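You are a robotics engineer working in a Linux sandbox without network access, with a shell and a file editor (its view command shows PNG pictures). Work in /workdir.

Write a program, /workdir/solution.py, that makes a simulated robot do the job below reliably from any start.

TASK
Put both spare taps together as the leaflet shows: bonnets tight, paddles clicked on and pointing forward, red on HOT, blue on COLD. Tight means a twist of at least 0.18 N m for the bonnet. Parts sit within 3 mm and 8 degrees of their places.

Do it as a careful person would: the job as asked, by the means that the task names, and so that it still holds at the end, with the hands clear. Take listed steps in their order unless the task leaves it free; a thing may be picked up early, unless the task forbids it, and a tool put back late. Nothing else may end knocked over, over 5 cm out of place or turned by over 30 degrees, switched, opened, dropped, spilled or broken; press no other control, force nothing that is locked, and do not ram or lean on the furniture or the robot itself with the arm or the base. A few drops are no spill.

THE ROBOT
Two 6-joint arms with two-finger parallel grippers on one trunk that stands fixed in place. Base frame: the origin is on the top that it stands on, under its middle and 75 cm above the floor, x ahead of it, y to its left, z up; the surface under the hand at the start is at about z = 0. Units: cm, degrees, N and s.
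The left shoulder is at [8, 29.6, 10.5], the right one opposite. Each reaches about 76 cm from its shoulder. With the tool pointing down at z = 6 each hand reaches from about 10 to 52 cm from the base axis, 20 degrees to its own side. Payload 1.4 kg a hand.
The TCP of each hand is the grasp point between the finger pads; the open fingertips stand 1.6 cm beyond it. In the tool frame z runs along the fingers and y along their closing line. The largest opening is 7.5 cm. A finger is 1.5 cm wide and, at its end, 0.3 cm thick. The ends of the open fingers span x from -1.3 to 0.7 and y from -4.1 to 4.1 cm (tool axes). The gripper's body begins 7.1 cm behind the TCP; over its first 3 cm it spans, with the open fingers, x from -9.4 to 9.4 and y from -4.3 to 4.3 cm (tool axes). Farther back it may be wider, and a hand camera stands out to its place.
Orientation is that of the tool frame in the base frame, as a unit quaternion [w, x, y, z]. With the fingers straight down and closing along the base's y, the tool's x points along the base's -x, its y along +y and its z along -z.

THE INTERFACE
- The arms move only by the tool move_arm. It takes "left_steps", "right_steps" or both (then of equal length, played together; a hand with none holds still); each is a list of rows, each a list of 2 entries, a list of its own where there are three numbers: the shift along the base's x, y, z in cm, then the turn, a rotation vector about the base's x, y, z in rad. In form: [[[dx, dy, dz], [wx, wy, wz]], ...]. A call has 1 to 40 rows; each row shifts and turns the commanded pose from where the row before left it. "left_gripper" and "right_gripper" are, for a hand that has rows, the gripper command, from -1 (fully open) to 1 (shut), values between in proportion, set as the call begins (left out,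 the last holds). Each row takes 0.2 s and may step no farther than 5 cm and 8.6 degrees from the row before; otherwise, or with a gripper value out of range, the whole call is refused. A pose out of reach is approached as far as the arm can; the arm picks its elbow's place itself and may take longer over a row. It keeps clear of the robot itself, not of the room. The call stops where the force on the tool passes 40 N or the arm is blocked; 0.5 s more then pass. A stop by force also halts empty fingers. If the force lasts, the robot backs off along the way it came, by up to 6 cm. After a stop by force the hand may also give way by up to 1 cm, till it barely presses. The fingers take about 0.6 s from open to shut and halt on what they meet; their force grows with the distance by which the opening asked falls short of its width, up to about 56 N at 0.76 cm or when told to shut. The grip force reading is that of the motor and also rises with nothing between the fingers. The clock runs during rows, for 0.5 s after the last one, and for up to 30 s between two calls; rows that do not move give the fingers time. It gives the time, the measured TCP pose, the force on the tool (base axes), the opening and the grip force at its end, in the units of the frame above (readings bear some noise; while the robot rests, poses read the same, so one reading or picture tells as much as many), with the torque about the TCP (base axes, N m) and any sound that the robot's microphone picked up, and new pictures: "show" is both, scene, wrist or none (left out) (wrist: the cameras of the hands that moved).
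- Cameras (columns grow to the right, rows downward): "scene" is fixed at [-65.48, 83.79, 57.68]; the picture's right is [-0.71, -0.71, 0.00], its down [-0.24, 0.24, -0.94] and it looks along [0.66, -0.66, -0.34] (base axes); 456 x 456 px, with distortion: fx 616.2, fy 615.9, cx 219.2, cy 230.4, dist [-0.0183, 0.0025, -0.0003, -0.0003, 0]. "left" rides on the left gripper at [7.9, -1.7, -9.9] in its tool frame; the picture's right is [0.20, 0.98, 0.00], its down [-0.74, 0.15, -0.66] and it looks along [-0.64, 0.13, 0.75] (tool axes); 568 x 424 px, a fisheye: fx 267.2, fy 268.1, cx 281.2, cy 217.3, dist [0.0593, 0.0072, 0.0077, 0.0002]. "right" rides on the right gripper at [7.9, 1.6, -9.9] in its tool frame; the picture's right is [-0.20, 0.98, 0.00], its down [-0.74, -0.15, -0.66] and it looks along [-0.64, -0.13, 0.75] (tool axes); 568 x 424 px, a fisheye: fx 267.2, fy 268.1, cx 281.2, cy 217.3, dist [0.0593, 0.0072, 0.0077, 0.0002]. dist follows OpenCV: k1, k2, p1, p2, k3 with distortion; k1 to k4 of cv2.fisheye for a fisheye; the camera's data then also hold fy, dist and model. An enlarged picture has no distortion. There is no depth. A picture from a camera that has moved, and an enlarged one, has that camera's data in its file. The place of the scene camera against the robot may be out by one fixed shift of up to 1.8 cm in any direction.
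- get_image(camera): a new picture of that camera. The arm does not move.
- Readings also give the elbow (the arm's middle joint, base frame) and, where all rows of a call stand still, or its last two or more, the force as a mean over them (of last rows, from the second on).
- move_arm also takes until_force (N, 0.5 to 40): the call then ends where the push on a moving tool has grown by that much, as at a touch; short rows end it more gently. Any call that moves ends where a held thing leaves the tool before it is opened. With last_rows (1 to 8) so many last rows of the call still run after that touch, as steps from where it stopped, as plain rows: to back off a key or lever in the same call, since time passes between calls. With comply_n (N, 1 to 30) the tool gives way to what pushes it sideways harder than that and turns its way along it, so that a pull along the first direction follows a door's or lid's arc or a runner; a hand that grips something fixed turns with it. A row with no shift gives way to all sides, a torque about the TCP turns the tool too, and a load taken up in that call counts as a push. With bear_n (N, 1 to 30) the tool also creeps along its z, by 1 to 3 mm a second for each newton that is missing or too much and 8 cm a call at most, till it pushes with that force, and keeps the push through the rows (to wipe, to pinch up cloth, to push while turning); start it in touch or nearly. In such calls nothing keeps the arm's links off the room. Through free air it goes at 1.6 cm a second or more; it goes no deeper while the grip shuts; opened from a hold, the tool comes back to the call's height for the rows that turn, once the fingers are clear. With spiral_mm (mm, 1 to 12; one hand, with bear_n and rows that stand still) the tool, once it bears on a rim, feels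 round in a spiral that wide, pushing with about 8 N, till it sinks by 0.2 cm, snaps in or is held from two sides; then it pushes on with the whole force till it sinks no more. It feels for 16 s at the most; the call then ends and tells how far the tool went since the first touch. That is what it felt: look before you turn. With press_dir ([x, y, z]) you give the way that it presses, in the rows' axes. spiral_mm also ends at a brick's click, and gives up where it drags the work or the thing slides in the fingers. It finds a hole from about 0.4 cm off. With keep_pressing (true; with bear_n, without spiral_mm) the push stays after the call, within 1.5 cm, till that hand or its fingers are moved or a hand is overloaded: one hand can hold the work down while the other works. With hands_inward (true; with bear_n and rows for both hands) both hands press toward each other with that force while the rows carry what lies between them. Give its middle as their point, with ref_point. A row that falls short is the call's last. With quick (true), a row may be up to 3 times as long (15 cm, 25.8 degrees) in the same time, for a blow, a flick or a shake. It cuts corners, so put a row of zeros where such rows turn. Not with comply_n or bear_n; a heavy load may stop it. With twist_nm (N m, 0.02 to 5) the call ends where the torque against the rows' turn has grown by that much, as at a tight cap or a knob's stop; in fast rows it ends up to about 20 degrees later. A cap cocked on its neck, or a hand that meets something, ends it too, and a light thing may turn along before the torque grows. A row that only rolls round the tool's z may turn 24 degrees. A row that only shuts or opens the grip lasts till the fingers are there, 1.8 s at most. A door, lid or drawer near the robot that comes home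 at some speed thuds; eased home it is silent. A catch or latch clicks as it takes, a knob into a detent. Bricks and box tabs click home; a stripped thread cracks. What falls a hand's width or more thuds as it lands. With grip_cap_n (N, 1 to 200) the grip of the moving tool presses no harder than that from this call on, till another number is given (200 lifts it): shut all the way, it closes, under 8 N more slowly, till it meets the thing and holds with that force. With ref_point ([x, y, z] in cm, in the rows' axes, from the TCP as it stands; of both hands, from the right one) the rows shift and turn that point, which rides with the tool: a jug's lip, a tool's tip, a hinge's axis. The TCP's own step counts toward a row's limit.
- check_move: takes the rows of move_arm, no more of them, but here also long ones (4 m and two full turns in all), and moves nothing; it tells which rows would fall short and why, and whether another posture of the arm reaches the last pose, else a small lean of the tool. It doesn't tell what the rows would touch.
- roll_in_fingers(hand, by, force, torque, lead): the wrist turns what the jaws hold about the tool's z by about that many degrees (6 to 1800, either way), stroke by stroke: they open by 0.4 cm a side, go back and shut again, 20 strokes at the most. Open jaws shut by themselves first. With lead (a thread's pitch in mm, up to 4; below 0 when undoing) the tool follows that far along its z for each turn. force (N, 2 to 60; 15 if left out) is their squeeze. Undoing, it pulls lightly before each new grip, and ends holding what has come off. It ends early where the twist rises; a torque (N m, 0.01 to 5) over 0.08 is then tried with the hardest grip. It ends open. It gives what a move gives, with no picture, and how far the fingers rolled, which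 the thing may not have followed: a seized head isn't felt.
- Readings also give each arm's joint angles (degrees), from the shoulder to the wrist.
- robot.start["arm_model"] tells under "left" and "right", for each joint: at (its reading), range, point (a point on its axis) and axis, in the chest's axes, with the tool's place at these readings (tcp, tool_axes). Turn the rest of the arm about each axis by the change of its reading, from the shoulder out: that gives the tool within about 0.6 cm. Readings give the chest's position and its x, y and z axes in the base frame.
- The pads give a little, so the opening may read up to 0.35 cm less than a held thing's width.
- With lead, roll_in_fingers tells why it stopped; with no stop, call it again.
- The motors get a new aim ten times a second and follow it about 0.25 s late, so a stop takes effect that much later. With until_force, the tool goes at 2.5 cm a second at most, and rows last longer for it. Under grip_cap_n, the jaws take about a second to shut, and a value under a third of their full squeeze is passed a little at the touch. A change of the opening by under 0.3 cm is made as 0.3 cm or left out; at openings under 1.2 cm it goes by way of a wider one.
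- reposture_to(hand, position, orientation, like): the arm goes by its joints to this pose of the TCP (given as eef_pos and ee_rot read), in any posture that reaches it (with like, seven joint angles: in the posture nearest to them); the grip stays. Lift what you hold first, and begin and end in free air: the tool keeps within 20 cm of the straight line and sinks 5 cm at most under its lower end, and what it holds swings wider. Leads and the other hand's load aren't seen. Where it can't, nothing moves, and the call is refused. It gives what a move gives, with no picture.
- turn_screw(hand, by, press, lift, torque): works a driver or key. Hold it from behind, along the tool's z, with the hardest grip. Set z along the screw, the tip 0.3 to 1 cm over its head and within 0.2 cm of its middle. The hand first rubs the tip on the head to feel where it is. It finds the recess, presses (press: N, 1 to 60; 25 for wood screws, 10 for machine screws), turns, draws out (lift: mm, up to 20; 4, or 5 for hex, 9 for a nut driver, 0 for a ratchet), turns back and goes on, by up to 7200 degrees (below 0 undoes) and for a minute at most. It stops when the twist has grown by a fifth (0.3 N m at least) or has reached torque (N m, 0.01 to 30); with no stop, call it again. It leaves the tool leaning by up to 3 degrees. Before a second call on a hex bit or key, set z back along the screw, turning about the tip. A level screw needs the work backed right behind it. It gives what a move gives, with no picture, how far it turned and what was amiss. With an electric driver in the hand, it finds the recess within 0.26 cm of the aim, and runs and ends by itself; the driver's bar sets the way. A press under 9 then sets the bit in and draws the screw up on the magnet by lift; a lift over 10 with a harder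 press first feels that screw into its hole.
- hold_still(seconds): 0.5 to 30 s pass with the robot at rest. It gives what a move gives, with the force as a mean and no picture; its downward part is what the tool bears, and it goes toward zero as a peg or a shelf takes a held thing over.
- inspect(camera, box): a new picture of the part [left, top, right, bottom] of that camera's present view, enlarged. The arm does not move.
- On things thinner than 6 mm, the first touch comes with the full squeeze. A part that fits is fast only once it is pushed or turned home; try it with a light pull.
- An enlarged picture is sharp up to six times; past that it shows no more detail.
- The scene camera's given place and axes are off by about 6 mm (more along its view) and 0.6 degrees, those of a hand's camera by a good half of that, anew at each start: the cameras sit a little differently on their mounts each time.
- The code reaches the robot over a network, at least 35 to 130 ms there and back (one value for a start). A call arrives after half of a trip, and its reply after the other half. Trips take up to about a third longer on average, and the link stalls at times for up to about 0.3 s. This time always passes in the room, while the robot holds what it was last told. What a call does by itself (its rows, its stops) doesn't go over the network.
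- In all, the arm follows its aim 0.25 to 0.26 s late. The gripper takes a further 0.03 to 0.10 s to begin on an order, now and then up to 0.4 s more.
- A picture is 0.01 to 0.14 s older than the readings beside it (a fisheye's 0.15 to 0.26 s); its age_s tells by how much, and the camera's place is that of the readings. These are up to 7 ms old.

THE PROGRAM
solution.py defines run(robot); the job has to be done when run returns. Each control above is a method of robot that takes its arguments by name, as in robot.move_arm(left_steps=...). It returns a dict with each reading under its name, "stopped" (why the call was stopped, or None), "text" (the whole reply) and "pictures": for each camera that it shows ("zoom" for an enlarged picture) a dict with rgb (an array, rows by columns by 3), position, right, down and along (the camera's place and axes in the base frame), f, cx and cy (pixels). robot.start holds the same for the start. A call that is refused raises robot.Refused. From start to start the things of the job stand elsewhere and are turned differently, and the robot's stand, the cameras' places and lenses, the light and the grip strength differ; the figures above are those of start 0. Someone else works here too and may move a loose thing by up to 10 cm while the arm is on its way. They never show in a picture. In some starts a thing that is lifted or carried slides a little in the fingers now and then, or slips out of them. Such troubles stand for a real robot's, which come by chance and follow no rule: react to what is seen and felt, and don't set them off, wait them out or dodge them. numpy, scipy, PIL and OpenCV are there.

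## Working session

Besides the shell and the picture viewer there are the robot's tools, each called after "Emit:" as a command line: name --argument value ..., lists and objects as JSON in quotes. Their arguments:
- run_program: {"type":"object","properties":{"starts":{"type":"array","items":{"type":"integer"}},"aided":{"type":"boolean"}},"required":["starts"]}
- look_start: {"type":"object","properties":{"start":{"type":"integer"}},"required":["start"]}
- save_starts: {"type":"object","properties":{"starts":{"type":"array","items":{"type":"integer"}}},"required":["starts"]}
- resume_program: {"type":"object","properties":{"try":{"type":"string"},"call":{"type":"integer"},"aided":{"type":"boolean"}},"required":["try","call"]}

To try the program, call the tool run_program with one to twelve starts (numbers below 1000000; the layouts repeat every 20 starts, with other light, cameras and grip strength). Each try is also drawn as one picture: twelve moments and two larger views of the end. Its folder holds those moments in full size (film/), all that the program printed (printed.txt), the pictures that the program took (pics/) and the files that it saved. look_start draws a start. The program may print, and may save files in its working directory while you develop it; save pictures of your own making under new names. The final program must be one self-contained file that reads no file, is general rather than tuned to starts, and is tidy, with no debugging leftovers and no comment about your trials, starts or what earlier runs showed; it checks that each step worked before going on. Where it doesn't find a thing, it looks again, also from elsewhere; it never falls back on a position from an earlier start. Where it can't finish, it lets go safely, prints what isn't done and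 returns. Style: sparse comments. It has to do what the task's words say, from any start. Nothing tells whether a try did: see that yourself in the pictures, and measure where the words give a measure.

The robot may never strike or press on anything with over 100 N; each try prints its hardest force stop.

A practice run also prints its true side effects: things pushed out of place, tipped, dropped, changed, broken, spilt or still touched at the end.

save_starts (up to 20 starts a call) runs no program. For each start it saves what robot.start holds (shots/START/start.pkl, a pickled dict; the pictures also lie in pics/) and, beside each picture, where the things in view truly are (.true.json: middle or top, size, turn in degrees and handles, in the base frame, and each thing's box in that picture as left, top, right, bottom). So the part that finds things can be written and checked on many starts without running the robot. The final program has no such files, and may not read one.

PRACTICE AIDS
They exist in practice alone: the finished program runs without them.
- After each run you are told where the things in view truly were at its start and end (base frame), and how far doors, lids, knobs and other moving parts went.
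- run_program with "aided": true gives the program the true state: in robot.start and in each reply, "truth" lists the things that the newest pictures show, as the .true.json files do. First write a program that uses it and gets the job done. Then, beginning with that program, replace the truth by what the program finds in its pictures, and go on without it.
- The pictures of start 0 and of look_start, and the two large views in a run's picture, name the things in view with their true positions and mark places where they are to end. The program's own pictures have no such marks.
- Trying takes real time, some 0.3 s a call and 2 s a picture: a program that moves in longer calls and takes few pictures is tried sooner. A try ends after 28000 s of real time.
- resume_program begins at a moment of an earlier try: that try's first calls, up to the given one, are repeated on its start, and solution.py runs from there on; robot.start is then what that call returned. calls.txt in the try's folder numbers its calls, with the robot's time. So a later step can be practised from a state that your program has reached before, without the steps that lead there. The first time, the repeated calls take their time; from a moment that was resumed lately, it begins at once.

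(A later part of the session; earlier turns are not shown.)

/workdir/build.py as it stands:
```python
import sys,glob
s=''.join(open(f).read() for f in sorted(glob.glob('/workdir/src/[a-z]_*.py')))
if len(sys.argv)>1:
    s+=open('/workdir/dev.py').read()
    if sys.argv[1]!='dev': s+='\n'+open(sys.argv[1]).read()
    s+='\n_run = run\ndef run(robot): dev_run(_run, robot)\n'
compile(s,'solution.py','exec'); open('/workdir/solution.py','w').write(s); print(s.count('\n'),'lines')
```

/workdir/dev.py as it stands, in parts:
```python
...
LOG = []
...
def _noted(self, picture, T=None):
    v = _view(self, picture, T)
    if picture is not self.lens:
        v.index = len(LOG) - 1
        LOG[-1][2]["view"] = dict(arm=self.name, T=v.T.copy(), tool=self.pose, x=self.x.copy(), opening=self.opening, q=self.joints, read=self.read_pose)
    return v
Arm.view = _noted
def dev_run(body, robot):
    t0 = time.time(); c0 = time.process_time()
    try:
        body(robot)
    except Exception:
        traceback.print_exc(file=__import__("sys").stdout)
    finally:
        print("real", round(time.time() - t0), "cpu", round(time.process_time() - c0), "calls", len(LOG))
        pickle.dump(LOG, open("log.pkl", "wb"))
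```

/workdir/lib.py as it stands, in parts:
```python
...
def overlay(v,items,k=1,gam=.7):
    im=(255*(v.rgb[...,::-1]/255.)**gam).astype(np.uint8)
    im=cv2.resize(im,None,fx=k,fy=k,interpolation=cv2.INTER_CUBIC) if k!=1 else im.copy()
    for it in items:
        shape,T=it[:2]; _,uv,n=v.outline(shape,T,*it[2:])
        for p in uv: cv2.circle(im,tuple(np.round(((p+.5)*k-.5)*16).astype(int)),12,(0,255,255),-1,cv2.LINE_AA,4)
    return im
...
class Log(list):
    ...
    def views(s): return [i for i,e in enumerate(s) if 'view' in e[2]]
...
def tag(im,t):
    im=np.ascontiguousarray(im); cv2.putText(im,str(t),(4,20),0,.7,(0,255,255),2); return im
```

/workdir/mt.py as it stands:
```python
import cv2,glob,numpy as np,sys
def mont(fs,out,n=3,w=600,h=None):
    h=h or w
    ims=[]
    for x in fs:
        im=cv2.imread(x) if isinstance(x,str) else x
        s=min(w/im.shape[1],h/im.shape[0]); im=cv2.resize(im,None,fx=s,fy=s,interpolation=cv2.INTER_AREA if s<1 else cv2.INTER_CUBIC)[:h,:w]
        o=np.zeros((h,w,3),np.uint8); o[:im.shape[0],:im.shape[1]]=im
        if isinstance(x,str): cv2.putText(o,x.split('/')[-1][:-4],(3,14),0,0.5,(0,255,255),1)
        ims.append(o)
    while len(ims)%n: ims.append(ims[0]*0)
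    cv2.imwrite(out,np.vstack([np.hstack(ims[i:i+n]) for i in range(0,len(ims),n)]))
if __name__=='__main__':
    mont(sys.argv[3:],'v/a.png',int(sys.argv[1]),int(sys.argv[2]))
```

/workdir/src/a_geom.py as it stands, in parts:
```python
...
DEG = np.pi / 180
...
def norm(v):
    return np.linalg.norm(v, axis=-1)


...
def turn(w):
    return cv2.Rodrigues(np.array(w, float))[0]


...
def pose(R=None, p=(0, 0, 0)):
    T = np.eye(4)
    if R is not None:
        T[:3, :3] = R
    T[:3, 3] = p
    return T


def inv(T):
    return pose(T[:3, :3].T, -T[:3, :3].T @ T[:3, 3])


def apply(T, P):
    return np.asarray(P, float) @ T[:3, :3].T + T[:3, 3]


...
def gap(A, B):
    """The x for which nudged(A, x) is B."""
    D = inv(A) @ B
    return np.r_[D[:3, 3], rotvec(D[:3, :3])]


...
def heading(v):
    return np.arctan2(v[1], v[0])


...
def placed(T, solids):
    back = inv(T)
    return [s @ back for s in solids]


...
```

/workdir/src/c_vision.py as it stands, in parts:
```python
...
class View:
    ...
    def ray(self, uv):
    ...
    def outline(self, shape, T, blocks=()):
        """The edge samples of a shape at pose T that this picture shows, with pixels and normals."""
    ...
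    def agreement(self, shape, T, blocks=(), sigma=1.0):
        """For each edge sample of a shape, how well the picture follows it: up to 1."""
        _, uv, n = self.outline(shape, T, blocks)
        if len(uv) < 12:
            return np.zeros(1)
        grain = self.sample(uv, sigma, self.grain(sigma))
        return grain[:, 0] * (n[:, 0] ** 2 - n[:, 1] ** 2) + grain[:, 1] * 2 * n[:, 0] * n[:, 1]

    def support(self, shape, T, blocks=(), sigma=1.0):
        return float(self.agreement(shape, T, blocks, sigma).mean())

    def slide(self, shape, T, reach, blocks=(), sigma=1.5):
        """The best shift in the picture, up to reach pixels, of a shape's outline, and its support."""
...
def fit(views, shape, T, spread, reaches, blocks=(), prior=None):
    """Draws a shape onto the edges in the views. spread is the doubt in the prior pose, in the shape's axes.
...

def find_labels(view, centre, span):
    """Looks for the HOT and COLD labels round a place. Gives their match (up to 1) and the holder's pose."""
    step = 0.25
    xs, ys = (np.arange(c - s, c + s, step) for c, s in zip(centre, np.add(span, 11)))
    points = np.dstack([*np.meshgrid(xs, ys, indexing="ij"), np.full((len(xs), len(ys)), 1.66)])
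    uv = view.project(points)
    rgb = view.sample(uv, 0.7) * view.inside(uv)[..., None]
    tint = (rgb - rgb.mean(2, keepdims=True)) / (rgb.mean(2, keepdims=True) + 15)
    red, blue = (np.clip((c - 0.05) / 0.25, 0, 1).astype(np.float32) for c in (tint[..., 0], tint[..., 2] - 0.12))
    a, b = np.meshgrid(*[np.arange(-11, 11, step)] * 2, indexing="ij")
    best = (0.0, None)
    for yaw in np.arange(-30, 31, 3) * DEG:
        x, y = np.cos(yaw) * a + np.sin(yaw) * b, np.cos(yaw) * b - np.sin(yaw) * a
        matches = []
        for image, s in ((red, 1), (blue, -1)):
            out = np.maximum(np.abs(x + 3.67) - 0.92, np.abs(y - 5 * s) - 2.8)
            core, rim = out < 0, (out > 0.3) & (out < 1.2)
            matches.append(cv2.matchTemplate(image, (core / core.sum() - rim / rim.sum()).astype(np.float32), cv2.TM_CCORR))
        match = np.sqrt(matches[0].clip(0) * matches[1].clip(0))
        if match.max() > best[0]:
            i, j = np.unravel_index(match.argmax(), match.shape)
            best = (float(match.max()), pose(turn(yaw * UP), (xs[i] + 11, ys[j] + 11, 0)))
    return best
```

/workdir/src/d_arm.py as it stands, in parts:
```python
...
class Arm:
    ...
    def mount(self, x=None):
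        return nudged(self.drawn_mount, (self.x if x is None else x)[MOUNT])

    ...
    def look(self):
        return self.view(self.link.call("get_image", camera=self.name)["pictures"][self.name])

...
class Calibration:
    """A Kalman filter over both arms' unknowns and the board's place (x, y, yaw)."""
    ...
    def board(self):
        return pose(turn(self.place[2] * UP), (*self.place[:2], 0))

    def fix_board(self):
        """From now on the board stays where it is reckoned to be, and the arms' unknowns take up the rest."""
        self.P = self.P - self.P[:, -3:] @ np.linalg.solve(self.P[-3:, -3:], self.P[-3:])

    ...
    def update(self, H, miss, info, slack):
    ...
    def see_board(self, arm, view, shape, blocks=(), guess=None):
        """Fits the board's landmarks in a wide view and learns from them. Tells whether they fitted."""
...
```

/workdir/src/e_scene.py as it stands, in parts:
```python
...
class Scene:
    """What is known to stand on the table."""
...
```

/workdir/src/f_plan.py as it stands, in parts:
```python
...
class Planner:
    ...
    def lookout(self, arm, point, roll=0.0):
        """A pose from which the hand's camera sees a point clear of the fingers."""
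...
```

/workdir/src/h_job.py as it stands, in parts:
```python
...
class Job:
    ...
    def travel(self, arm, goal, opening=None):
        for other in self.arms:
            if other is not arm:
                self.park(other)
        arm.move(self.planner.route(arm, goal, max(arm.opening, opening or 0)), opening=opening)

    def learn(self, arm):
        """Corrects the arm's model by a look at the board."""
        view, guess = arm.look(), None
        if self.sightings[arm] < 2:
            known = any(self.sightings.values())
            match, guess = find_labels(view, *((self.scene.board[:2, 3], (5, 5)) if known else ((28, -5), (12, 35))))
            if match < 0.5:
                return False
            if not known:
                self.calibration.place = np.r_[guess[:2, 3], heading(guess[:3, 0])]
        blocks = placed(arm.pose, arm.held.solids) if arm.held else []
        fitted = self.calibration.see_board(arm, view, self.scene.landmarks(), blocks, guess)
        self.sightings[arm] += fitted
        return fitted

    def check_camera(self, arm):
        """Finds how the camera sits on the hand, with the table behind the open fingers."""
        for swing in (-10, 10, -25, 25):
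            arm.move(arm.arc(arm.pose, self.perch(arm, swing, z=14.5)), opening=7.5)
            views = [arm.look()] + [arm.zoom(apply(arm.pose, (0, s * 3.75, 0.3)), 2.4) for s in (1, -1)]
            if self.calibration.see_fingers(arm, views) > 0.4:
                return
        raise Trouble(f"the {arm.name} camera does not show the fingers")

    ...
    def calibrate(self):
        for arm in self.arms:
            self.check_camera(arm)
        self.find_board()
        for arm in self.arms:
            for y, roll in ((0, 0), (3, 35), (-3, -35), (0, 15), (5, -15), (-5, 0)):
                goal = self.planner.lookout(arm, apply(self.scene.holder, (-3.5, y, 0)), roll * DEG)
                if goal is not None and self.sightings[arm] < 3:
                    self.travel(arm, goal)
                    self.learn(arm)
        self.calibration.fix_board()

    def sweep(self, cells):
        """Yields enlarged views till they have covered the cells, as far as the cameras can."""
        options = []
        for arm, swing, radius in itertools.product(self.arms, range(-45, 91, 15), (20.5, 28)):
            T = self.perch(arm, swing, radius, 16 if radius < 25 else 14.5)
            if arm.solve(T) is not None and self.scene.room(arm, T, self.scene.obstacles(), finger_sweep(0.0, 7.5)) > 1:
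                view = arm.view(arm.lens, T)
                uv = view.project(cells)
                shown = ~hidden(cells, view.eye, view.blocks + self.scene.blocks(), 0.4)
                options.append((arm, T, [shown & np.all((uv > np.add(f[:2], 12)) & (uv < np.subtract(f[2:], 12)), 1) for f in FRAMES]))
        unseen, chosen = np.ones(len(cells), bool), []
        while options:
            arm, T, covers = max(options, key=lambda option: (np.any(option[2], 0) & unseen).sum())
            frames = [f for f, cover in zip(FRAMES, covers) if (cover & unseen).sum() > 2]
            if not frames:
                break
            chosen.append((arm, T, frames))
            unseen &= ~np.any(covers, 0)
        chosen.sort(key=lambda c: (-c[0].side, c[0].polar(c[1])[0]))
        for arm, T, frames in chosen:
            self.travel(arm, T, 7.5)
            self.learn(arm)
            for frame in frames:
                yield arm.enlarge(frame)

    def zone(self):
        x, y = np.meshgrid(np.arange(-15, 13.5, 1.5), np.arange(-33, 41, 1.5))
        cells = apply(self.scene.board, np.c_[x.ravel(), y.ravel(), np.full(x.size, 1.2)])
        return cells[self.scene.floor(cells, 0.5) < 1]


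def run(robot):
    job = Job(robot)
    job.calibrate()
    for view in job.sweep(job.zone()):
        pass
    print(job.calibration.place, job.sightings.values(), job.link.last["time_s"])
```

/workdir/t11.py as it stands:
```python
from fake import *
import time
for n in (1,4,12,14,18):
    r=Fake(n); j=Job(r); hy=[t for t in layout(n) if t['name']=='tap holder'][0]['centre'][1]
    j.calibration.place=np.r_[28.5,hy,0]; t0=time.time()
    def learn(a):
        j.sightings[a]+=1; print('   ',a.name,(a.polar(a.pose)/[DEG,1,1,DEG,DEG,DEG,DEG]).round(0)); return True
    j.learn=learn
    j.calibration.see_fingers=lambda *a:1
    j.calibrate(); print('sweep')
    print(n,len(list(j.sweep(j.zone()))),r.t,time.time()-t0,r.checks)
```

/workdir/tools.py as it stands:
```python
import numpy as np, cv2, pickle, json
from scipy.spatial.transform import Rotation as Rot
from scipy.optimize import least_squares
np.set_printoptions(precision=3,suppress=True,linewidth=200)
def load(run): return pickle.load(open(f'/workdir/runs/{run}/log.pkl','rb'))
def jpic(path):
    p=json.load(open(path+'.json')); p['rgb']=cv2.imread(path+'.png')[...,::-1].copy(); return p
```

```bash
cd /workdir; python3 - <<'E'
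s=open('src/c_vision.py').read()
s=s.replace('''def find_labels(''','''def swivel(view, shape, T, reach, blocks=()):
    """Turns a shape about the eye, by up to reach pixels, to where it meets the picture's edges best."""
    eye, axis = pose(p=view.eye), view.T[:3, 2]
    tries = [eye @ pose(turn(a * axis)) @ inv(eye) @ T for a in np.arange(-6, 6.1, 1.5) * DEG]
    (shift, _), T = max(((view.slide(shape, t, reach, blocks, 2.0), t) for t in tries), key=lambda pair: pair[0][1])
    uv = view.outline(shape, T, blocks)[1]
    if len(uv) < 12:
        return T
    R = Rotation.align_vectors(view.ray(uv + shift), view.ray(uv))[0].as_matrix()
    return eye @ pose(R) @ inv(eye) @ T


def find_labels(''')
open('src/c_vision.py','w').write(s)
s=open('src/h_job.py').read()
old=s[s.index('    def learn('):s.index('    def check_camera(')]
s=s.replace(old,'''    def learn(self, arm):
        """Corrects the arm's model by a look at the board."""
        view, landmarks, guess = arm.look(), self.scene.landmarks(), None
        blocks = placed(arm.pose, arm.held.solids) if arm.held else []
        if not any(self.sightings.values()):
            match, guess = find_labels(view, (28, -5), (12, 35))
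            if match < 0.5:
                return False
            self.calibration.place = np.r_[guess[:2, 3], heading(guess[:3, 0])]
        elif self.sightings[arm] < 2:
            guess = swivel(view, landmarks, self.scene.board, 45, blocks)
        fitted = self.calibration.see_board(arm, view, landmarks, blocks, guess)
        self.sightings[arm] += fitted
        return fitted

''')
old=s[s.index('            for y, roll in'):s.index('        self.calibration.fix_board()')]
s=s.replace(old,'''            x, y, _ = apply(self.scene.holder, (-3.5, 0, 0))
            point = np.array([x, np.clip(y, arm.base[1] - 26, arm.base[1] + 26), 0])
            for roll in (0, 35, -35, 15, -15, 50, -50):
                goal = self.planner.lookout(arm, point, roll * DEG) if self.sightings[arm] < 3 else None
                if goal is not None:
                    self.travel(arm, goal)
                    self.learn(arm)
''')
s=s.replace("def sweep(self, cells):","def sweep(self, cells, least):").replace("(cover & unseen).sum() > 2]","(cover & unseen).sum() >= least]")
s=s.replace("job.sweep(job.zone())","job.sweep(job.zone(), 8)")
open('src/h_job.py','w').write(s)
s=open('dev.py').read()
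s=s.replace('def dev_run(','''_see = Calibration.see_board
def _seen(self, arm, view, shape, blocks=(), guess=None):
    before = view.T.copy(); ok = _see(self, arm, view, shape, blocks, guess)
    e = gap(before @ inv(arm.mount()), arm.pose); ag = view.agreement(shape, self.board, blocks)
    LOG[view.index][2]["view"].update(T=view.T.copy(), tool=arm.pose, x=arm.x.copy(), board=self.board, ok=ok, moved=e, support=ag.mean(), n=len(ag))
    return ok
Calibration.see_board = _seen
def dev_run(''')
s=s.replace("q=self.joints, read=self.read_pose)","q=self.joints, read=self.read_pose, t=self.link.last['time_s'], held=self.held and (self.held.kind.name, self.held.T.copy()))")
open('dev.py','w').write(s)
E
sed -i 's/j.sweep(j.zone())/j.sweep(j.zone(),8)/' t11.py; python3 t11.py | grep -v "^  "; python3 build.py dev
```

```text
sweep
1 11 46.60000000000009 0.9187519550323486 0
sweep
4 13 45.00000000000007 1.608264684677124 2
sweep
12 13 45.000000000000085 1.3848767280578613 0
sweep
14 16 48.80000000000011 1.3978636264801025 1
sweep
18 11 46.800000000000104 1.1408467292785645 1
1113 lines
```

Emit:
run_program --starts '[20,23,32,34,38,39]' --aided true

```text
start 20: the program ran to its end; ended at 59 s after 49 calls; force stops 0; side effects: none; picture: runs/016_start20/film.png
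truly, at the start (base frame, cm): seal cup middle [18.1, -0.6, 1.5], turned 68.0 degrees; valve stem middle [17.2, 34.0, 2.2], turned -167.0 degrees; spring middle [26.6, 31.7, 0.6], turned -180.0 degrees; seal cup middle [24.5, -17.3, 1.5], turned 142.0 degrees; valve stem middle [16.6, -15.8, 2.7], turned -138.0 degrees; spring middle [17.8, 3.2, 1.2], turned 103.0 degrees; bonnet middle [33.1, 17.1, 1.8], turned 162.0 degrees; red paddle middle [30.0, -22.1, 1.3], turned -12.0 degrees; bonnet middle [30.0, -13.0, 1.8], turned -90.0 degrees; blue paddle middle [32.2, 28.6, 1.3], turned 77.0 degrees; leaflet middle [53.0, -31.2, 13.3], turned -90.0 degrees; blue cold water paddle middle [45.0, 34.8, 20.0], turned to -0.0 degrees (shut 0.0, open 20.0); tap holder middle [28.5, 2.0, 3.8], turned -90.0 degrees; tap kit board middle [28.5, 2.0, 0.7], turned -90.0 degrees; drip tray grille middle [48.2, 40.2, 2.8], turned -92.0 degrees; red hot water paddle middle [45.4, 45.1, 20.0], turned to -0.0 degrees (shut 0.0, open 20.0)
truly, at the end (base frame, cm): seal cup middle [18.1, -0.6, 1.5], turned 68.0 degrees; valve stem middle [17.2, 34.0, 2.2], turned -167.0 degrees; spring middle [26.6, 31.7, 0.6], turned -180.0 degrees; seal cup middle [24.5, -17.3, 1.5], turned 142.0 degrees; valve stem middle [16.6, -15.8, 2.7], turned -138.0 degrees; spring middle [17.8, 3.2, 1.2], turned 103.0 degrees; bonnet middle [33.1, 17.1, 1.8], turned 162.0 degrees; red paddle middle [30.0, -22.1, 1.3], turned -12.0 degrees; bonnet middle [30.0, -13.0, 1.8], turned -90.0 degrees; blue paddle middle [32.2, 28.6, 1.3], turned 77.0 degrees; tap holder middle [28.5, 2.0, 3.8], turned -90.0 degrees; tap kit board middle [28.5, 2.0, 0.7], turned -90.0 degrees; blue cold water paddle middle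 [45.0, 34.8, 20.0], turned to -0.0 degrees (shut 0.0, open 20.0); red hot water paddle middle [45.4, 45.1, 20.0], turned to -0.0 degrees (shut 0.0, open 20.0); drip tray grille middle [48.2, 40.2, 2.8], turned -92.0 degrees; drip tray middle [48.2, 40.2, 1.9], turned -92.0 degrees
truly, parts that move: blue cold water paddle turns from 0 (shut) to 20 (open) degrees: -0 at the start, -0 to -0 on the way, -0 at the end; red hot water paddle turns from 0 (shut) to 20 (open) degrees: -0 at the start, -0 to -0 on the way, -0 at the end
[28.322  1.612 -0.003] dict_values([6, 7]) 58.4
real 138 cpu 6 calls 50

start 23: the program ran to its end; ended at 55 s after 54 calls; force stops 0; side effects: none; picture: runs/016_start23/film.png
truly, at the start (base frame, cm): seal cup middle [17.9, -6.8, 1.5], turned 36.0 degrees; valve stem middle [39.7, 24.4, 2.2], turned -44.0 degrees; spring middle [23.8, 13.1, 1.2], turned -54.0 degrees; seal cup middle [16.6, 3.3, 1.5], turned 173.0 degrees; valve stem middle [22.1, -21.4, 2.7], turned 104.0 degrees; spring middle [31.0, -27.5, 1.2], turned -21.0 degrees; bonnet middle [31.7, 9.0, 1.8], turned -49.0 degrees; red paddle middle [28.5, -33.4, 1.3], turned 25.0 degrees; bonnet middle [32.4, -22.5, 1.8], turned 144.0 degrees; blue paddle middle [22.1, 27.0, 0.8], turned 103.0 degrees; leaflet middle [55.6, -36.2, 13.3], turned -90.0 degrees; red hot water paddle middle [45.4, 35.1, 20.0], turned to -0.0 degrees (shut 0.0, open 20.0); blue cold water paddle middle [45.0, 24.8, 20.0], turned to -0.0 degrees (shut 0.0, open 20.0); drip tray grille middle [48.2, 30.2, 2.8], turned -92.0 degrees; drip tray middle [48.2, 30.2, 1.9], turned -92.0 degrees; tap holder middle [28.5, -8.0, 3.8], turned -90.0 degrees
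truly, at the end (base frame, cm): seal cup middle [17.9, -6.8, 1.5], turned 36.0 degrees; valve stem middle [39.7, 24.4, 2.2], turned -44.0 degrees; spring middle [23.8, 13.1, 1.2], turned -54.0 degrees; seal cup middle [16.6, 3.3, 1.5], turned 173.0 degrees; valve stem middle [22.1, -21.4, 2.7], turned 104.0 degrees; spring middle [31.0, -27.5, 1.2], turned -21.0 degrees; bonnet middle [31.7, 9.0, 1.8], turned -49.0 degrees; red paddle middle [28.5, -33.4, 1.3], turned 25.0 degrees; bonnet middle [32.4, -22.5, 1.8], turned 144.0 degrees; blue paddle middle [22.1, 27.0, 0.8], turned 103.0 degrees; tap holder middle [28.5, -8.0, 3.8], turned -90.0 degrees; red hot water paddle middle [45.4, 35.1, 20.0], turned to -0.0 degrees (shut 0.0, open 20.0); tap kit board middle [28.5, -8.0, 0.7], turned -90.0 degrees; blue cold water paddle middle [45.0, 24.8, 20.0], turned to -0.0 degrees (shut 0.0, open 20.0); drip tray grille middle [48.2, 30.2, 2.8], turned -92.0 degrees; drip tray middle [48.2, 30.2, 1.9], turned -92.0 degrees
truly, parts that move: red hot water paddle turns from 0 (shut) to 20 (open) degrees: -0 at the start, -0 to -0 on the way, -0 at the end; blue cold water paddle turns from 0 (shut) to 20 (open) degrees: -0 at the start, -0 to -0 on the way, -0 at the end
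[28.462 -7.743 -0.002] dict_values([9, 6]) 54.3
real 137 cpu 7 calls 55

start 32: the program ran to its end; ended at 54 s after 52 calls; force stops 0; side effects: none; picture: runs/016_start32/film.png
truly, at the start (base frame, cm): seal cup middle [18.4, 4.2, 1.5], turned -118.0 degrees; valve stem middle [24.9, 21.1, 2.2], turned 129.0 degrees; spring middle [38.8, 20.3, 0.7], turned 19.0 degrees; seal cup middle [19.5, -38.4, 1.5], turned -20.0 degrees; valve stem middle [23.7, -34.0, 2.7], turned -59.0 degrees; spring middle [25.7, -30.6, 1.2], turned -128.0 degrees; bonnet middle [29.0, 2.7, 1.8], turned -73.0 degrees; red paddle middle [29.4, -37.6, 1.3], turned 28.0 degrees; bonnet middle [31.8, -28.0, 1.8], turned 1.0 degrees; blue paddle middle [25.6, 11.5, 1.3], turned -172.0 degrees; red hot water paddle middle [45.4, 30.1, 20.0], turned to -0.0 degrees (shut 0.0, open 20.0); leaflet middle [55.7, -44.5, 13.3], turned -94.0 degrees; tap holder middle [28.5, -13.0, 3.8], turned -90.0 degrees; tap kit board middle [28.5, -13.0, 0.7], turned -90.0 degrees; blue cold water paddle middle [45.0, 19.8, 20.0], turned to -0.0 degrees (shut 0.0, open 20.0); drip tray grille middle [48.2, 25.2, 2.8], turned -92.0 degrees
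truly, at the end (base frame, cm): seal cup middle [18.4, 4.2, 1.5], turned -118.0 degrees; valve stem middle [24.9, 21.1, 2.2], turned 129.0 degrees; spring middle [38.8, 20.3, 0.7], turned 19.0 degrees; seal cup middle [19.5, -38.4, 1.5], turned -20.0 degrees; valve stem middle [23.7, -34.0, 2.7], turned -59.0 degrees; spring middle [25.7, -30.6, 1.2], turned -128.0 degrees; bonnet middle [29.0, 2.7, 1.8], turned -73.0 degrees; red paddle middle [29.4, -37.6, 1.3], turned 28.0 degrees; bonnet middle [31.8, -28.0, 1.8], turned 1.0 degrees; blue paddle middle [25.6, 11.5, 1.3], turned -172.0 degrees; tap holder middle [28.5, -13.0, 3.8], turned -90.0 degrees; tap kit board middle [28.5, -13.0, 0.7], turned -90.0 degrees; red hot water paddle middle [45.4, 30.1, 20.0], turned to -0.0 degrees (shut 0.0, open 20.0); blue cold water paddle middle [45.0, 19.8, 20.0], turned to -0.0 degrees (shut 0.0, open 20.0); drip tray grille middle [48.2, 25.2, 2.8], turned -92.0 degrees; drip tray middle [48.2, 25.2, 1.9], turned -92.0 degrees
truly, parts that move: red hot water paddle turns from 0 (shut) to 20 (open) degrees: -0 at the start, -0 to -0 on the way, -0 at the end; blue cold water paddle turns from 0 (shut) to 20 (open) degrees: -0 at the start, -0 to -0 on the way, -0 at the end
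[ 28.52  -13.299   0.003] dict_values([8, 6]) 53.1
real 122 cpu 6 calls 53

start 34: the program ran to its end; ended at 57 s after 55 calls; force stops 0; side effects: none; picture: runs/016_start34/film.png
truly, at the start (base frame, cm): valve stem middle [25.8, 14.9, 2.2], turned -102.0 degrees; spring middle [27.1, 2.8, 1.2], turned -124.0 degrees; seal cup middle [20.8, -27.3, 1.5], turned 13.0 degrees; valve stem middle [24.5, -42.0, 2.7], turned 57.0 degrees; spring middle [17.1, -46.5, 1.2], turned -69.0 degrees; bonnet middle [30.0, -8.0, 1.8], turned -90.0 degrees; red paddle middle [31.5, -46.5, 1.3], turned -90.0 degrees; bonnet middle [34.2, -40.6, 1.8], turned 81.0 degrees; blue paddle middle [17.5, 9.4, 0.8], turned 93.0 degrees; tap holder middle [28.5, -23.0, 3.8], turned -90.0 degrees; tap kit board middle [28.5, -23.0, 0.7], turned -90.0 degrees; red hot water paddle middle [45.4, 20.1, 20.0], turned to -0.0 degrees (shut 0.0, open 20.0); drip tray grille middle [48.2, 15.2, 2.8], turned -92.0 degrees; blue cold water paddle middle [45.0, 9.8, 20.0], turned to -0.0 degrees (shut 0.0, open 20.0); drip tray middle [48.2, 15.2, 1.9], turned -92.0 degrees; grey and yellow cloth middle [57.3, -12.7, 1.1], its own corners [[49.1, -6.0, 0.3], [44.2, -5.5, 0.3], [55.0, -2.2, 0.3], [48.2, -9.5, 0.8]], 32% lying open
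truly, at the end (base frame, cm): seal cup middle [19.7, -17.2, 1.5], turned -107.0 degrees; valve stem middle [25.8, 14.9, 2.2], turned -102.0 degrees; spring middle [27.1, 2.8, 1.2], turned -124.0 degrees; seal cup middle [20.8, -27.3, 1.5], turned 13.0 degrees; valve stem middle [24.5, -42.0, 2.7], turned 57.0 degrees; spring middle [17.1, -46.5, 1.2], turned -69.0 degrees; bonnet middle [30.0, -8.0, 1.8], turned -90.0 degrees; red paddle middle [31.5, -46.5, 1.3], turned -90.0 degrees; bonnet middle [34.2, -40.6, 1.8], turned 81.0 degrees; blue paddle middle [17.5, 9.4, 0.8], turned 93.0 degrees; tap holder middle [28.5, -23.0, 3.8], turned -90.0 degrees; red hot water paddle middle [45.4, 20.1, 20.0], turned to -0.0 degrees (shut 0.0, open 20.0); tap kit board middle [28.5, -23.0, 0.7], turned -90.0 degrees; blue cold water paddle middle [45.0, 9.8, 20.0], turned to -0.0 degrees (shut 0.0, open 20.0); drip tray grille middle [48.2, 15.2, 2.8], turned -92.0 degrees; drip tray middle [48.2, 15.2, 1.9], turned -92.0 degrees
truly, parts that move: red hot water paddle turns from 0 (shut) to 20 (open) degrees: -0 at the start, -0 to -0 on the way, -0 at the end; blue cold water paddle turns from 0 (shut) to 20 (open) degrees: -0 at the start, -0 to -0 on the way, -0 at the end
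[ 28.336 -22.96    0.002] dict_values([9, 5]) 56.7
real 124 cpu 6 calls 56

start 38: the program ran to its end; ended at 57 s after 50 calls; force stops 0; side effects: none; picture: runs/016_start38/film.png
truly, at the start (base frame, cm): seal cup middle [17.0, 21.7, 1.5], turned -35.0 degrees; valve stem middle [25.1, 32.6, 2.7], turned -149.0 degrees; seal cup middle [20.1, 18.0, 1.5], turned -170.0 degrees; valve stem middle [20.5, -11.8, 2.7], turned -10.0 degrees; spring middle [21.0, 5.5, 1.2], turned -122.0 degrees; bonnet middle [28.8, 26.0, 1.8], turned -73.0 degrees; red paddle middle [31.5, -11.5, 1.3], turned -90.0 degrees; bonnet middle [29.1, -5.5, 1.8], turned 18.0 degrees; blue paddle middle [32.6, 42.5, 1.1], turned 159.0 degrees; tap holder middle [28.5, 12.0, 3.8], turned -90.0 degrees; tap kit board middle [28.5, 12.0, 0.7], turned -90.0 degrees; grey and yellow cloth middle [57.3, 22.3, 1.1], its own corners [[49.1, 29.0, 0.3], [44.2, 29.5, 0.3], [55.0, 32.8, 0.3], [48.2, 25.5, 0.8]], 32% lying open; dispenser plug middle [37.0, -52.5, 18.0], turned 180.0 degrees; blue cold water paddle middle [45.0, 44.8, 20.0], turned to -0.0 degrees (shut 0.0, open 20.0); leaflet middle [60.6, -7.9, 13.3], turned -89.0 degrees; drip tray grille middle [48.2, 50.2, 2.8], turned -92.0 degrees
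truly, at the end (base frame, cm): seal cup middle [17.0, 21.7, 1.5], turned -35.0 degrees; valve stem middle [25.1, 32.6, 2.7], turned -149.0 degrees; spring middle [16.0, 44.9, 0.7], turned -72.0 degrees; seal cup middle [20.1, 18.0, 1.5], turned -170.0 degrees; valve stem middle [20.5, -11.8, 2.7], turned -10.0 degrees; spring middle [21.0, 5.5, 1.2], turned -122.0 degrees; bonnet middle [28.8, 26.0, 1.8], turned -73.0 degrees; red paddle middle [31.5, -11.5, 1.3], turned -90.0 degrees; bonnet middle [29.1, -5.5, 1.8], turned 18.0 degrees; blue paddle middle [32.6, 42.5, 1.1], turned 159.0 degrees; blue cold water paddle middle [45.0, 44.8, 20.0], turned to -0.0 degrees (shut 0.0, open 20.0); tap holder middle [28.5, 12.0, 3.8], turned -90.0 degrees; tap kit board middle [28.5, 12.0, 0.7], turned -90.0 degrees; red hot water paddle middle [45.4, 55.1, 20.0], turned to -0.0 degrees (shut 0.0, open 20.0); drip tray grille middle [48.2, 50.2, 2.8], turned -92.0 degrees; drip tray middle [48.2, 50.2, 1.9], turned -92.0 degrees
truly, parts that move: blue cold water paddle turns from 0 (shut) to 20 (open) degrees: -0 at the start, -0 to -0 on the way, -0 at the end; red hot water paddle turns from 0 (shut) to 20 (open) degrees: -0 at the start, -0 to -0 on the way, -0 at the end
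[28.813 11.233 -0.016] dict_values([5, 4]) 56.8
real 135 cpu 6 calls 51

start 39: the program ran to its end; ended at 54 s after 51 calls; force stops 0; side effects: none; picture: runs/016_start39/film.png
truly, at the start (base frame, cm): seal cup middle [20.6, -6.7, 1.5], turned -96.0 degrees; valve stem middle [32.5, 14.9, 2.7], turned 77.0 degrees; spring middle [18.4, 14.9, 1.2], turned 125.0 degrees; seal cup middle [16.6, -2.3, 1.5], turned -66.0 degrees; valve stem middle [20.9, -2.8, 2.7], turned 150.0 degrees; bonnet middle [32.4, 10.5, 1.8], turned -90.0 degrees; red paddle middle [29.5, -32.8, 1.3], turned 168.0 degrees; bonnet middle [33.1, -21.8, 1.8], turned -134.0 degrees; blue paddle middle [15.4, 24.6, 0.8], turned 160.0 degrees; leaflet middle [55.1, -29.1, 13.3], turned -82.0 degrees; red hot water paddle middle [45.4, 35.1, 20.0], turned to -0.0 degrees (shut 0.0, open 20.0); blue cold water paddle middle [45.0, 24.8, 20.0], turned to -0.0 degrees (shut 0.0, open 20.0); drip tray grille middle [48.2, 30.2, 2.8], turned -92.0 degrees; drip tray middle [48.2, 30.2, 1.9], turned -92.0 degrees; tap holder middle [28.5, -8.0, 3.8], turned -90.0 degrees; tap kit board middle [28.5, -8.0, 0.7], turned -90.0 degrees
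truly, at the end (base frame, cm): seal cup middle [20.6, -6.7, 1.5], turned -96.0 degrees; valve stem middle [32.5, 14.9, 2.7], turned 77.0 degrees; spring middle [18.4, 14.9, 1.2], turned 125.0 degrees; seal cup middle [16.6, -2.3, 1.5], turned -66.0 degrees; valve stem middle [20.9, -2.8, 2.7], turned 150.0 degrees; spring middle [17.4, -33.2, 1.2], turned -7.0 degrees; bonnet middle [32.4, 10.5, 1.8], turned -90.0 degrees; red paddle middle [29.5, -32.8, 1.3], turned 168.0 degrees; bonnet middle [33.1, -21.8, 1.8], turned -134.0 degrees; blue paddle middle [15.4, 24.6, 0.8], turned 160.0 degrees; tap holder middle [28.5, -8.0, 3.8], turned -90.0 degrees; red hot water paddle middle [45.4, 35.1, 20.0], turned to -0.0 degrees (shut 0.0, open 20.0); tap kit board middle [28.5, -8.0, 0.7], turned -90.0 degrees; blue cold water paddle middle [45.0, 24.8, 20.0], turned to -0.0 degrees (shut 0.0, open 20.0); drip tray grille middle [48.2, 30.2, 2.8], turned -92.0 degrees; drip tray middle [48.2, 30.2, 1.9], turned -92.0 degrees
truly, parts that move: red hot water paddle turns from 0 (shut) to 20 (open) degrees: -0 at the start, -0 to -0 on the way, -0 at the end; blue cold water paddle turns from 0 (shut) to 20 (open) degrees: -0 at the start, -0 to -0 on the way, -0 at the end
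[28.613 -7.906 -0.024] dict_values([7, 6]) 53.2
real 129 cpu 6 calls 52
```

```bash
cd /workdir; cat >> lib.py <<'E'
def truths(L,upto=None):
    out={}
    for e in L[:upto]:
        t=e[2].get('truth') or []
        if isinstance(t,dict): t=sum((v['things'] if isinstance(v,dict) else v for v in t.values()),[])
        for th in t:
            l=out.setdefault(th['name'],[])
            if not any(norm(np.array(o['centre'])-th['centre'])<1 for o in l): l.append(th)
    return out
E
python3 - <<'E'
from lib import *
np.set_printoptions(precision=1,suppress=True,linewidth=200)
for n in (20,23,32,34,38,39):
    L=Log(f'016_start{n}'); print(n)
    for i in L.views():
        m=L[i][2]['view']
        if 'ok' in m: print('  ',i,m['arm'][0],int(m['ok']),m['n'],round(m['support'],2),m['moved'][:3]*10,m['moved'][3:]/DEG,end=' |' )
    print()
E
```

```text
20
   12 r 1 261 0.89 [3.  0.6 0.9] [-0.9 -2.2 -0.1] |   14 r 1 231 0.87 [0.9 0.3 2. ] [0.1 0.5 0.9] |   16 r 1 241 0.83 [-0.6  2.3 -0.1] [-0.1  0.3 -0.2] |   20 l 1 251 0.86 [-4.3  2.9  1.7] [-3.   1.1  0.9] |   22 l 1 302 0.9 [ 0.7 -0.8  0.2] [-0.1 -0.1  0. ] |   24 l 1 241 0.87 [-0.4 -1.7 -0.2] [-0.   0.1 -0. ] |   26 l 1 293 0.85 [-0.5 -0.9  0. ] [ 0.1 -0.2  0. ] |   30 l 1 116 0.85 [-0.5 -0.3 -0.3] [ 0.1 -0.1 -0.2] |   34 l 1 58 0.86 [-0.5 -0.  -0.1] [ 0.  -0.  -0.2] |   37 l 1 45 0.82 [-0.7 -0.7 -0.1] [0. 0. 0.] |   41 r 1 100 0.9 [-0.5  0.4 -0.1] [-0.1 -0.1  0.1] |   44 r 1 214 0.87 [-0.   0.3  0.2] [ 0.   0.1 -0. ] |   48 r 1 267 0.89 [ 0.2 -0.1  0.1] [0. 0. 0.] |
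23
   10 r 1 258 0.89 [-1.4 -3.6  2.2] [0.1 1.8 0.2] |   12 r 1 252 0.91 [ 1.2 -0.6 -0.2] [ 0.1  0.1 -0.4] |   14 r 1 237 0.88 [-0.3  1.   0.1] [-0.1  0.1 -0. ] |   18 l 1 286 0.91 [-0.3 -0.8  1.2] [-0.5 -1.2 -1.1] |   20 l 1 279 0.91 [ 1.  -0.8  0.9] [-0.2 -0.  -0. ] |   22 l 1 238 0.87 [-0.6 -1.3 -0.2] [ 0.1  0.1 -0. ] |   24 l 1 278 0.88 [-0.1 -0.2  0.1] [ 0. -0.  0.] |   28 l 1 197 0.88 [-0.5  0.1  0.2] [ 0.  -0.1 -0. ] |   32 l 1 59 0.88 [-2.3 -1.5  0. ] [ 0.  -0.1 -0.2] |   36 r 1 43 0.83 [1.7 6.1 0.3] [-0.  -0.  -0.2] |   39 r 1 54 0.83 [-2.2  1.1 -0.2] [-0.  -0.   0.2] |   43 r 1 91 0.83 [ 2.2 -1.  -1.2] [-0.2 -0.2 -0. ] |   46 r 1 158 0.95 [ 0.4 -0.2 -0.2] [-0.1 -0.1 -0. ] |   49 r 1 258 0.93 [ 0.  -0.1  0.1] [-0.  0. -0.] |   53 r 1 227 0.85 [0.2 0.3 0.1] [ 0.   0.1 -0.1] |
32
   10 r 1 266 0.9 [-0.5 -0.6  1.6] [0.6 0.  0. ] |   12 r 1 265 0.9 [ 1.5 -0.9 -0.4] [-0.1 -0.1  1.1] |   14 r 1 230 0.89 [-0.2  0.3  0.4] [-0.1  0.1  0.3] |   18 l 1 217 0.88 [2.2 5.7 2.6] [-0.4  2.7  1.8] |   20 l 1 278 0.94 [-0.7  1.2 -0.6] [ 0.2 -0.   0.5] |   22 l 1 236 0.87 [-0.8 -1.8 -0.1] [-0.1  0.1 -0.1] |   24 l 1 195 0.92 [-0.2  1.2  0.3] [ 0.   0.1 -0. ] |   27 l 1 286 0.93 [ 0.1 -0.1 -0.1] [ 0.  0. -0.] |   31 l 1 202 0.91 [-0.3 -0.5 -0.2] [ 0.  -0.1  0. ] |   36 r 1 37 0.86 [-2.5 -0.8  0.2] [-0. -0. -0.] |   39 r 1 65 0.69 [-1.3  0.5  0.1] [ 0.1 -0.1  0.1] |   42 r 1 127 0.73 [ 0.1 -0.4 -0.4] [-0.2 -0.1  0. ] |   46 r 1 181 0.86 [ 0.  -0.1 -0.1] [-0.1 -0.1 -0. ] |   50 r 1 284 0.9 [-0.  -0.2  0. ] [0. 0. 0.] |
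34
   10 r 1 240 0.89 [-2.4 -0.   1.5] [ 2.7 -0.8 -0.1] |   12 r 1 264 0.87 [-0.6 -0.2 -0.6] [-0.2 -0.1  2.7] |   14 r 1 252 0.9 [-0.2  0.2 -0.1] [-0.1 -0.1  0.2] |   17 l 1 233 0.73 [-3.8 -1.4  3. ] [-1.9  0.1  2.3] |   19 l 1 261 0.85 [0.7 0.2 0.3] [-0.  -0.1  0. ] |   21 l 1 176 0.8 [-0.7 -2.4 -0.3] [-0.1  0.2 -0.1] |   23 l 1 90 0.76 [-0.9  1.3  1.7] [ 0.1  0.3 -0.1] |   26 l 1 283 0.82 [-0.1  0.1 -0.2] [ 0.1 -0.1  0. ] |   31 l 0 41 -0.0 [-0.  0.  0.] [-0.  0. -0.] |   35 r 1 55 0.91 [ 1.   3.9 -1.1] [-0.1 -0.   0.1] |   39 r 1 132 0.87 [ 0.  -1.3  0.1] [-0.2 -0.1 -0.1] |   42 r 1 187 0.89 [ 0.1 -0.4 -0. ] [-0.1 -0.  -0. ] |   46 r 1 287 0.89 [-0.  -0.  -0.1] [ 0.  0. -0.] |   50 r 1 268 0.9 [-0.   0.2  0. ] [ 0. -0. -0.] |   53 r 1 134 0.77 [-0.3 -0.8  0.9] [0.  0.2 0.1] |
38
   12 r 1 198 0.92 [5.  0.9 0.9] [-0.1 -3.9 -0.3] |   14 r 1 195 0.92 [0.4 2.  4.9] [0.  0.5 2.3] |   16 r 1 224 0.82 [-0.3  5.7 -0.3] [-0.3  0.4 -1.4] |   20 l 1 264 0.88 [-1.6  4.3  2.8] [ 0.8  3.4 -2. ] |   22 l 1 303 0.89 [-0.4  0.3 -0. ] [-0.   0.2  0.1] |   24 l 1 241 0.89 [ 0.7 -0.9  0.1] [ 0.   0.1 -0.2] |   26 l 1 288 0.84 [-0.8 -0.8  0.2] [ 0.1 -0.2  0.1] |   30 l 0 181 -0.01 [-0.  0.  0.] [-0. -0.  0.] |   33 l 0 120 -0.0 [0. 0. 0.] [-0.  0. -0.] |   37 l 0 58 0.02 [ 0.  0. -0.] [ 0.  0. -0.] |   40 l 0 32 -0.08 [0. 0. 0.] [ 0. -0. -0.] |   45 r 1 281 0.92 [0.  0.  0.1] [ 0.  -0.   0.1] |   49 r 1 200 0.91 [-0.   0.3  0.3] [ 0.   0.1 -0.1] |
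39
   12 r 1 256 0.9 [-0.6 -0.1  0.9] [ 2.   0.1 -0.1] |   14 r 1 254 0.89 [ 1.5 -1.7  0.4] [0.1 0.2 0.9] |   16 r 1 236 0.87 [-0.3  1.3  0. ] [-0.   0.  -0.1] |   20 l 1 283 0.88 [-1.1  0.5  2.9] [ 0.4 -1.1 -4.3] |   22 l 1 277 0.88 [ 3.2 -2.5  1.6] [-0.4 -0.2 -0.4] |   24 l 1 235 0.81 [-0.6 -2.8 -0.4] [ 0.1  0.2 -0.1] |   26 l 1 272 0.87 [-0.5 -0.1  0. ] [-0.  -0.1 -0. ] |   30 l 1 185 0.81 [-0.9  0.9  0.5] [-0.1 -0.1 -0. ] |   34 l 1 60 0.54 [-0.5 -3.4  0.3] [ 0.  -0.1  0. ] |   39 r 1 53 0.94 [-1.5  0.5 -0.1] [-0.1  0.   0.4] |   42 r 1 89 0.93 [ 0.7 -0.2 -0.1] [-0.1 -0.1 -0. ] |   46 r 1 155 0.94 [ 0.2 -0.   0. ] [-0.1 -0.  -0. ] |   49 r 1 282 0.89 [-0.   0.1 -0. ] [ 0.  0. -0.] |
```

```bash
cd /workdir; rm -f v/a.png; python3 - <<'E'
from lib import *
np.set_printoptions(precision=2,suppress=True,linewidth=200)
class C: pass
ims=[]
for n,ii in ((38,(26,30,33,37)),(34,(31,)),(23,(36,))):
    L=Log(f'016_start{n}')
    for i in ii:
        v=L.view(i); c=C(); c.board=v.meta['board']; sc=Scene(c); sh=sc.landmarks()
        g=swivel(v,sh,c.board,45); T,_=fit([v],sh,g,np.r_[.5,.5,.2,.01,.01,.03],(8,5,3,2),prior=c.board)
        e=gap(v.tool,c.board@inv(T)@v.tool)
        print(n,i,v.meta['q']/DEG,round(v.support(sh,g),2),round(v.support(sh,T),2),e[:3],e[3:]/DEG)
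        ims.append(tag(overlay(v,[(sh,c.board)]),i))
    print(v.meta['x'][:6]/DEG,v.meta['x'][6:12],v.meta['x'][20:])
mont(ims,'v/a.png',3,568,424)
E
```

```text
38 26 [ 31.8  -8.  103.   81.5  90.8  -0.8] 0.89 0.89 [-0.06 -0.05 -0.01] [ 0.17 -0.2   0.1 ]
38 30 [ -1.   -8.4 103.1  81.9  91.1  -2.6] 0.84 0.9 [-0.22 -0.26 -0.15] [ 1.12 -0.58 -0.14]
38 33 [-16.8  -8.4 103.3  81.8  90.4  -3.5] 0.87 0.9 [-0.23 -0.33 -0.17] [ 1.52 -0.72 -0.4 ]
38 37 [-32.1  -7.2 102.3  81.7  90.8  -4. ] 0.82 0.81 [-0.2  -0.88 -0.39] [ 0.61 -0.36 -1.42]
[ 0.19  0.53  1.89  1.2  -0.71  2.05] [-0.  0. -0. -0. -0. -0.] [ 1.42 -0.24  0.43 -0.06 -0.    0.  ]
34 31 [-2.6 -3.1 99.1 84.2 88.1 -0.2] 0.92 0.92 [-1.23 -0.93 -0.69] [-0.43 -0.32 -0.13]
[ 0.48 -0.89 -0.04  0.78  2.09 -1.89] [-0. -0. -0.  0. -0. -0.] [-0.4  -0.88 -0.8  -0.28  0.03  0.  ]
23 36 [-46.6  -5.7 101.2  82.7  90.1  -1.1] 0.96 0.97 [-0.53  0.49  0.02] [-0.28 -0.01  0.01]
[ 0.48 -0.64  1.39  1.27  0.18  0.27] [-0.  0. -0. -0. -0.  0.] [ 1.08  0.37 -0.14 -0.06  0.01 -0.  ]
```

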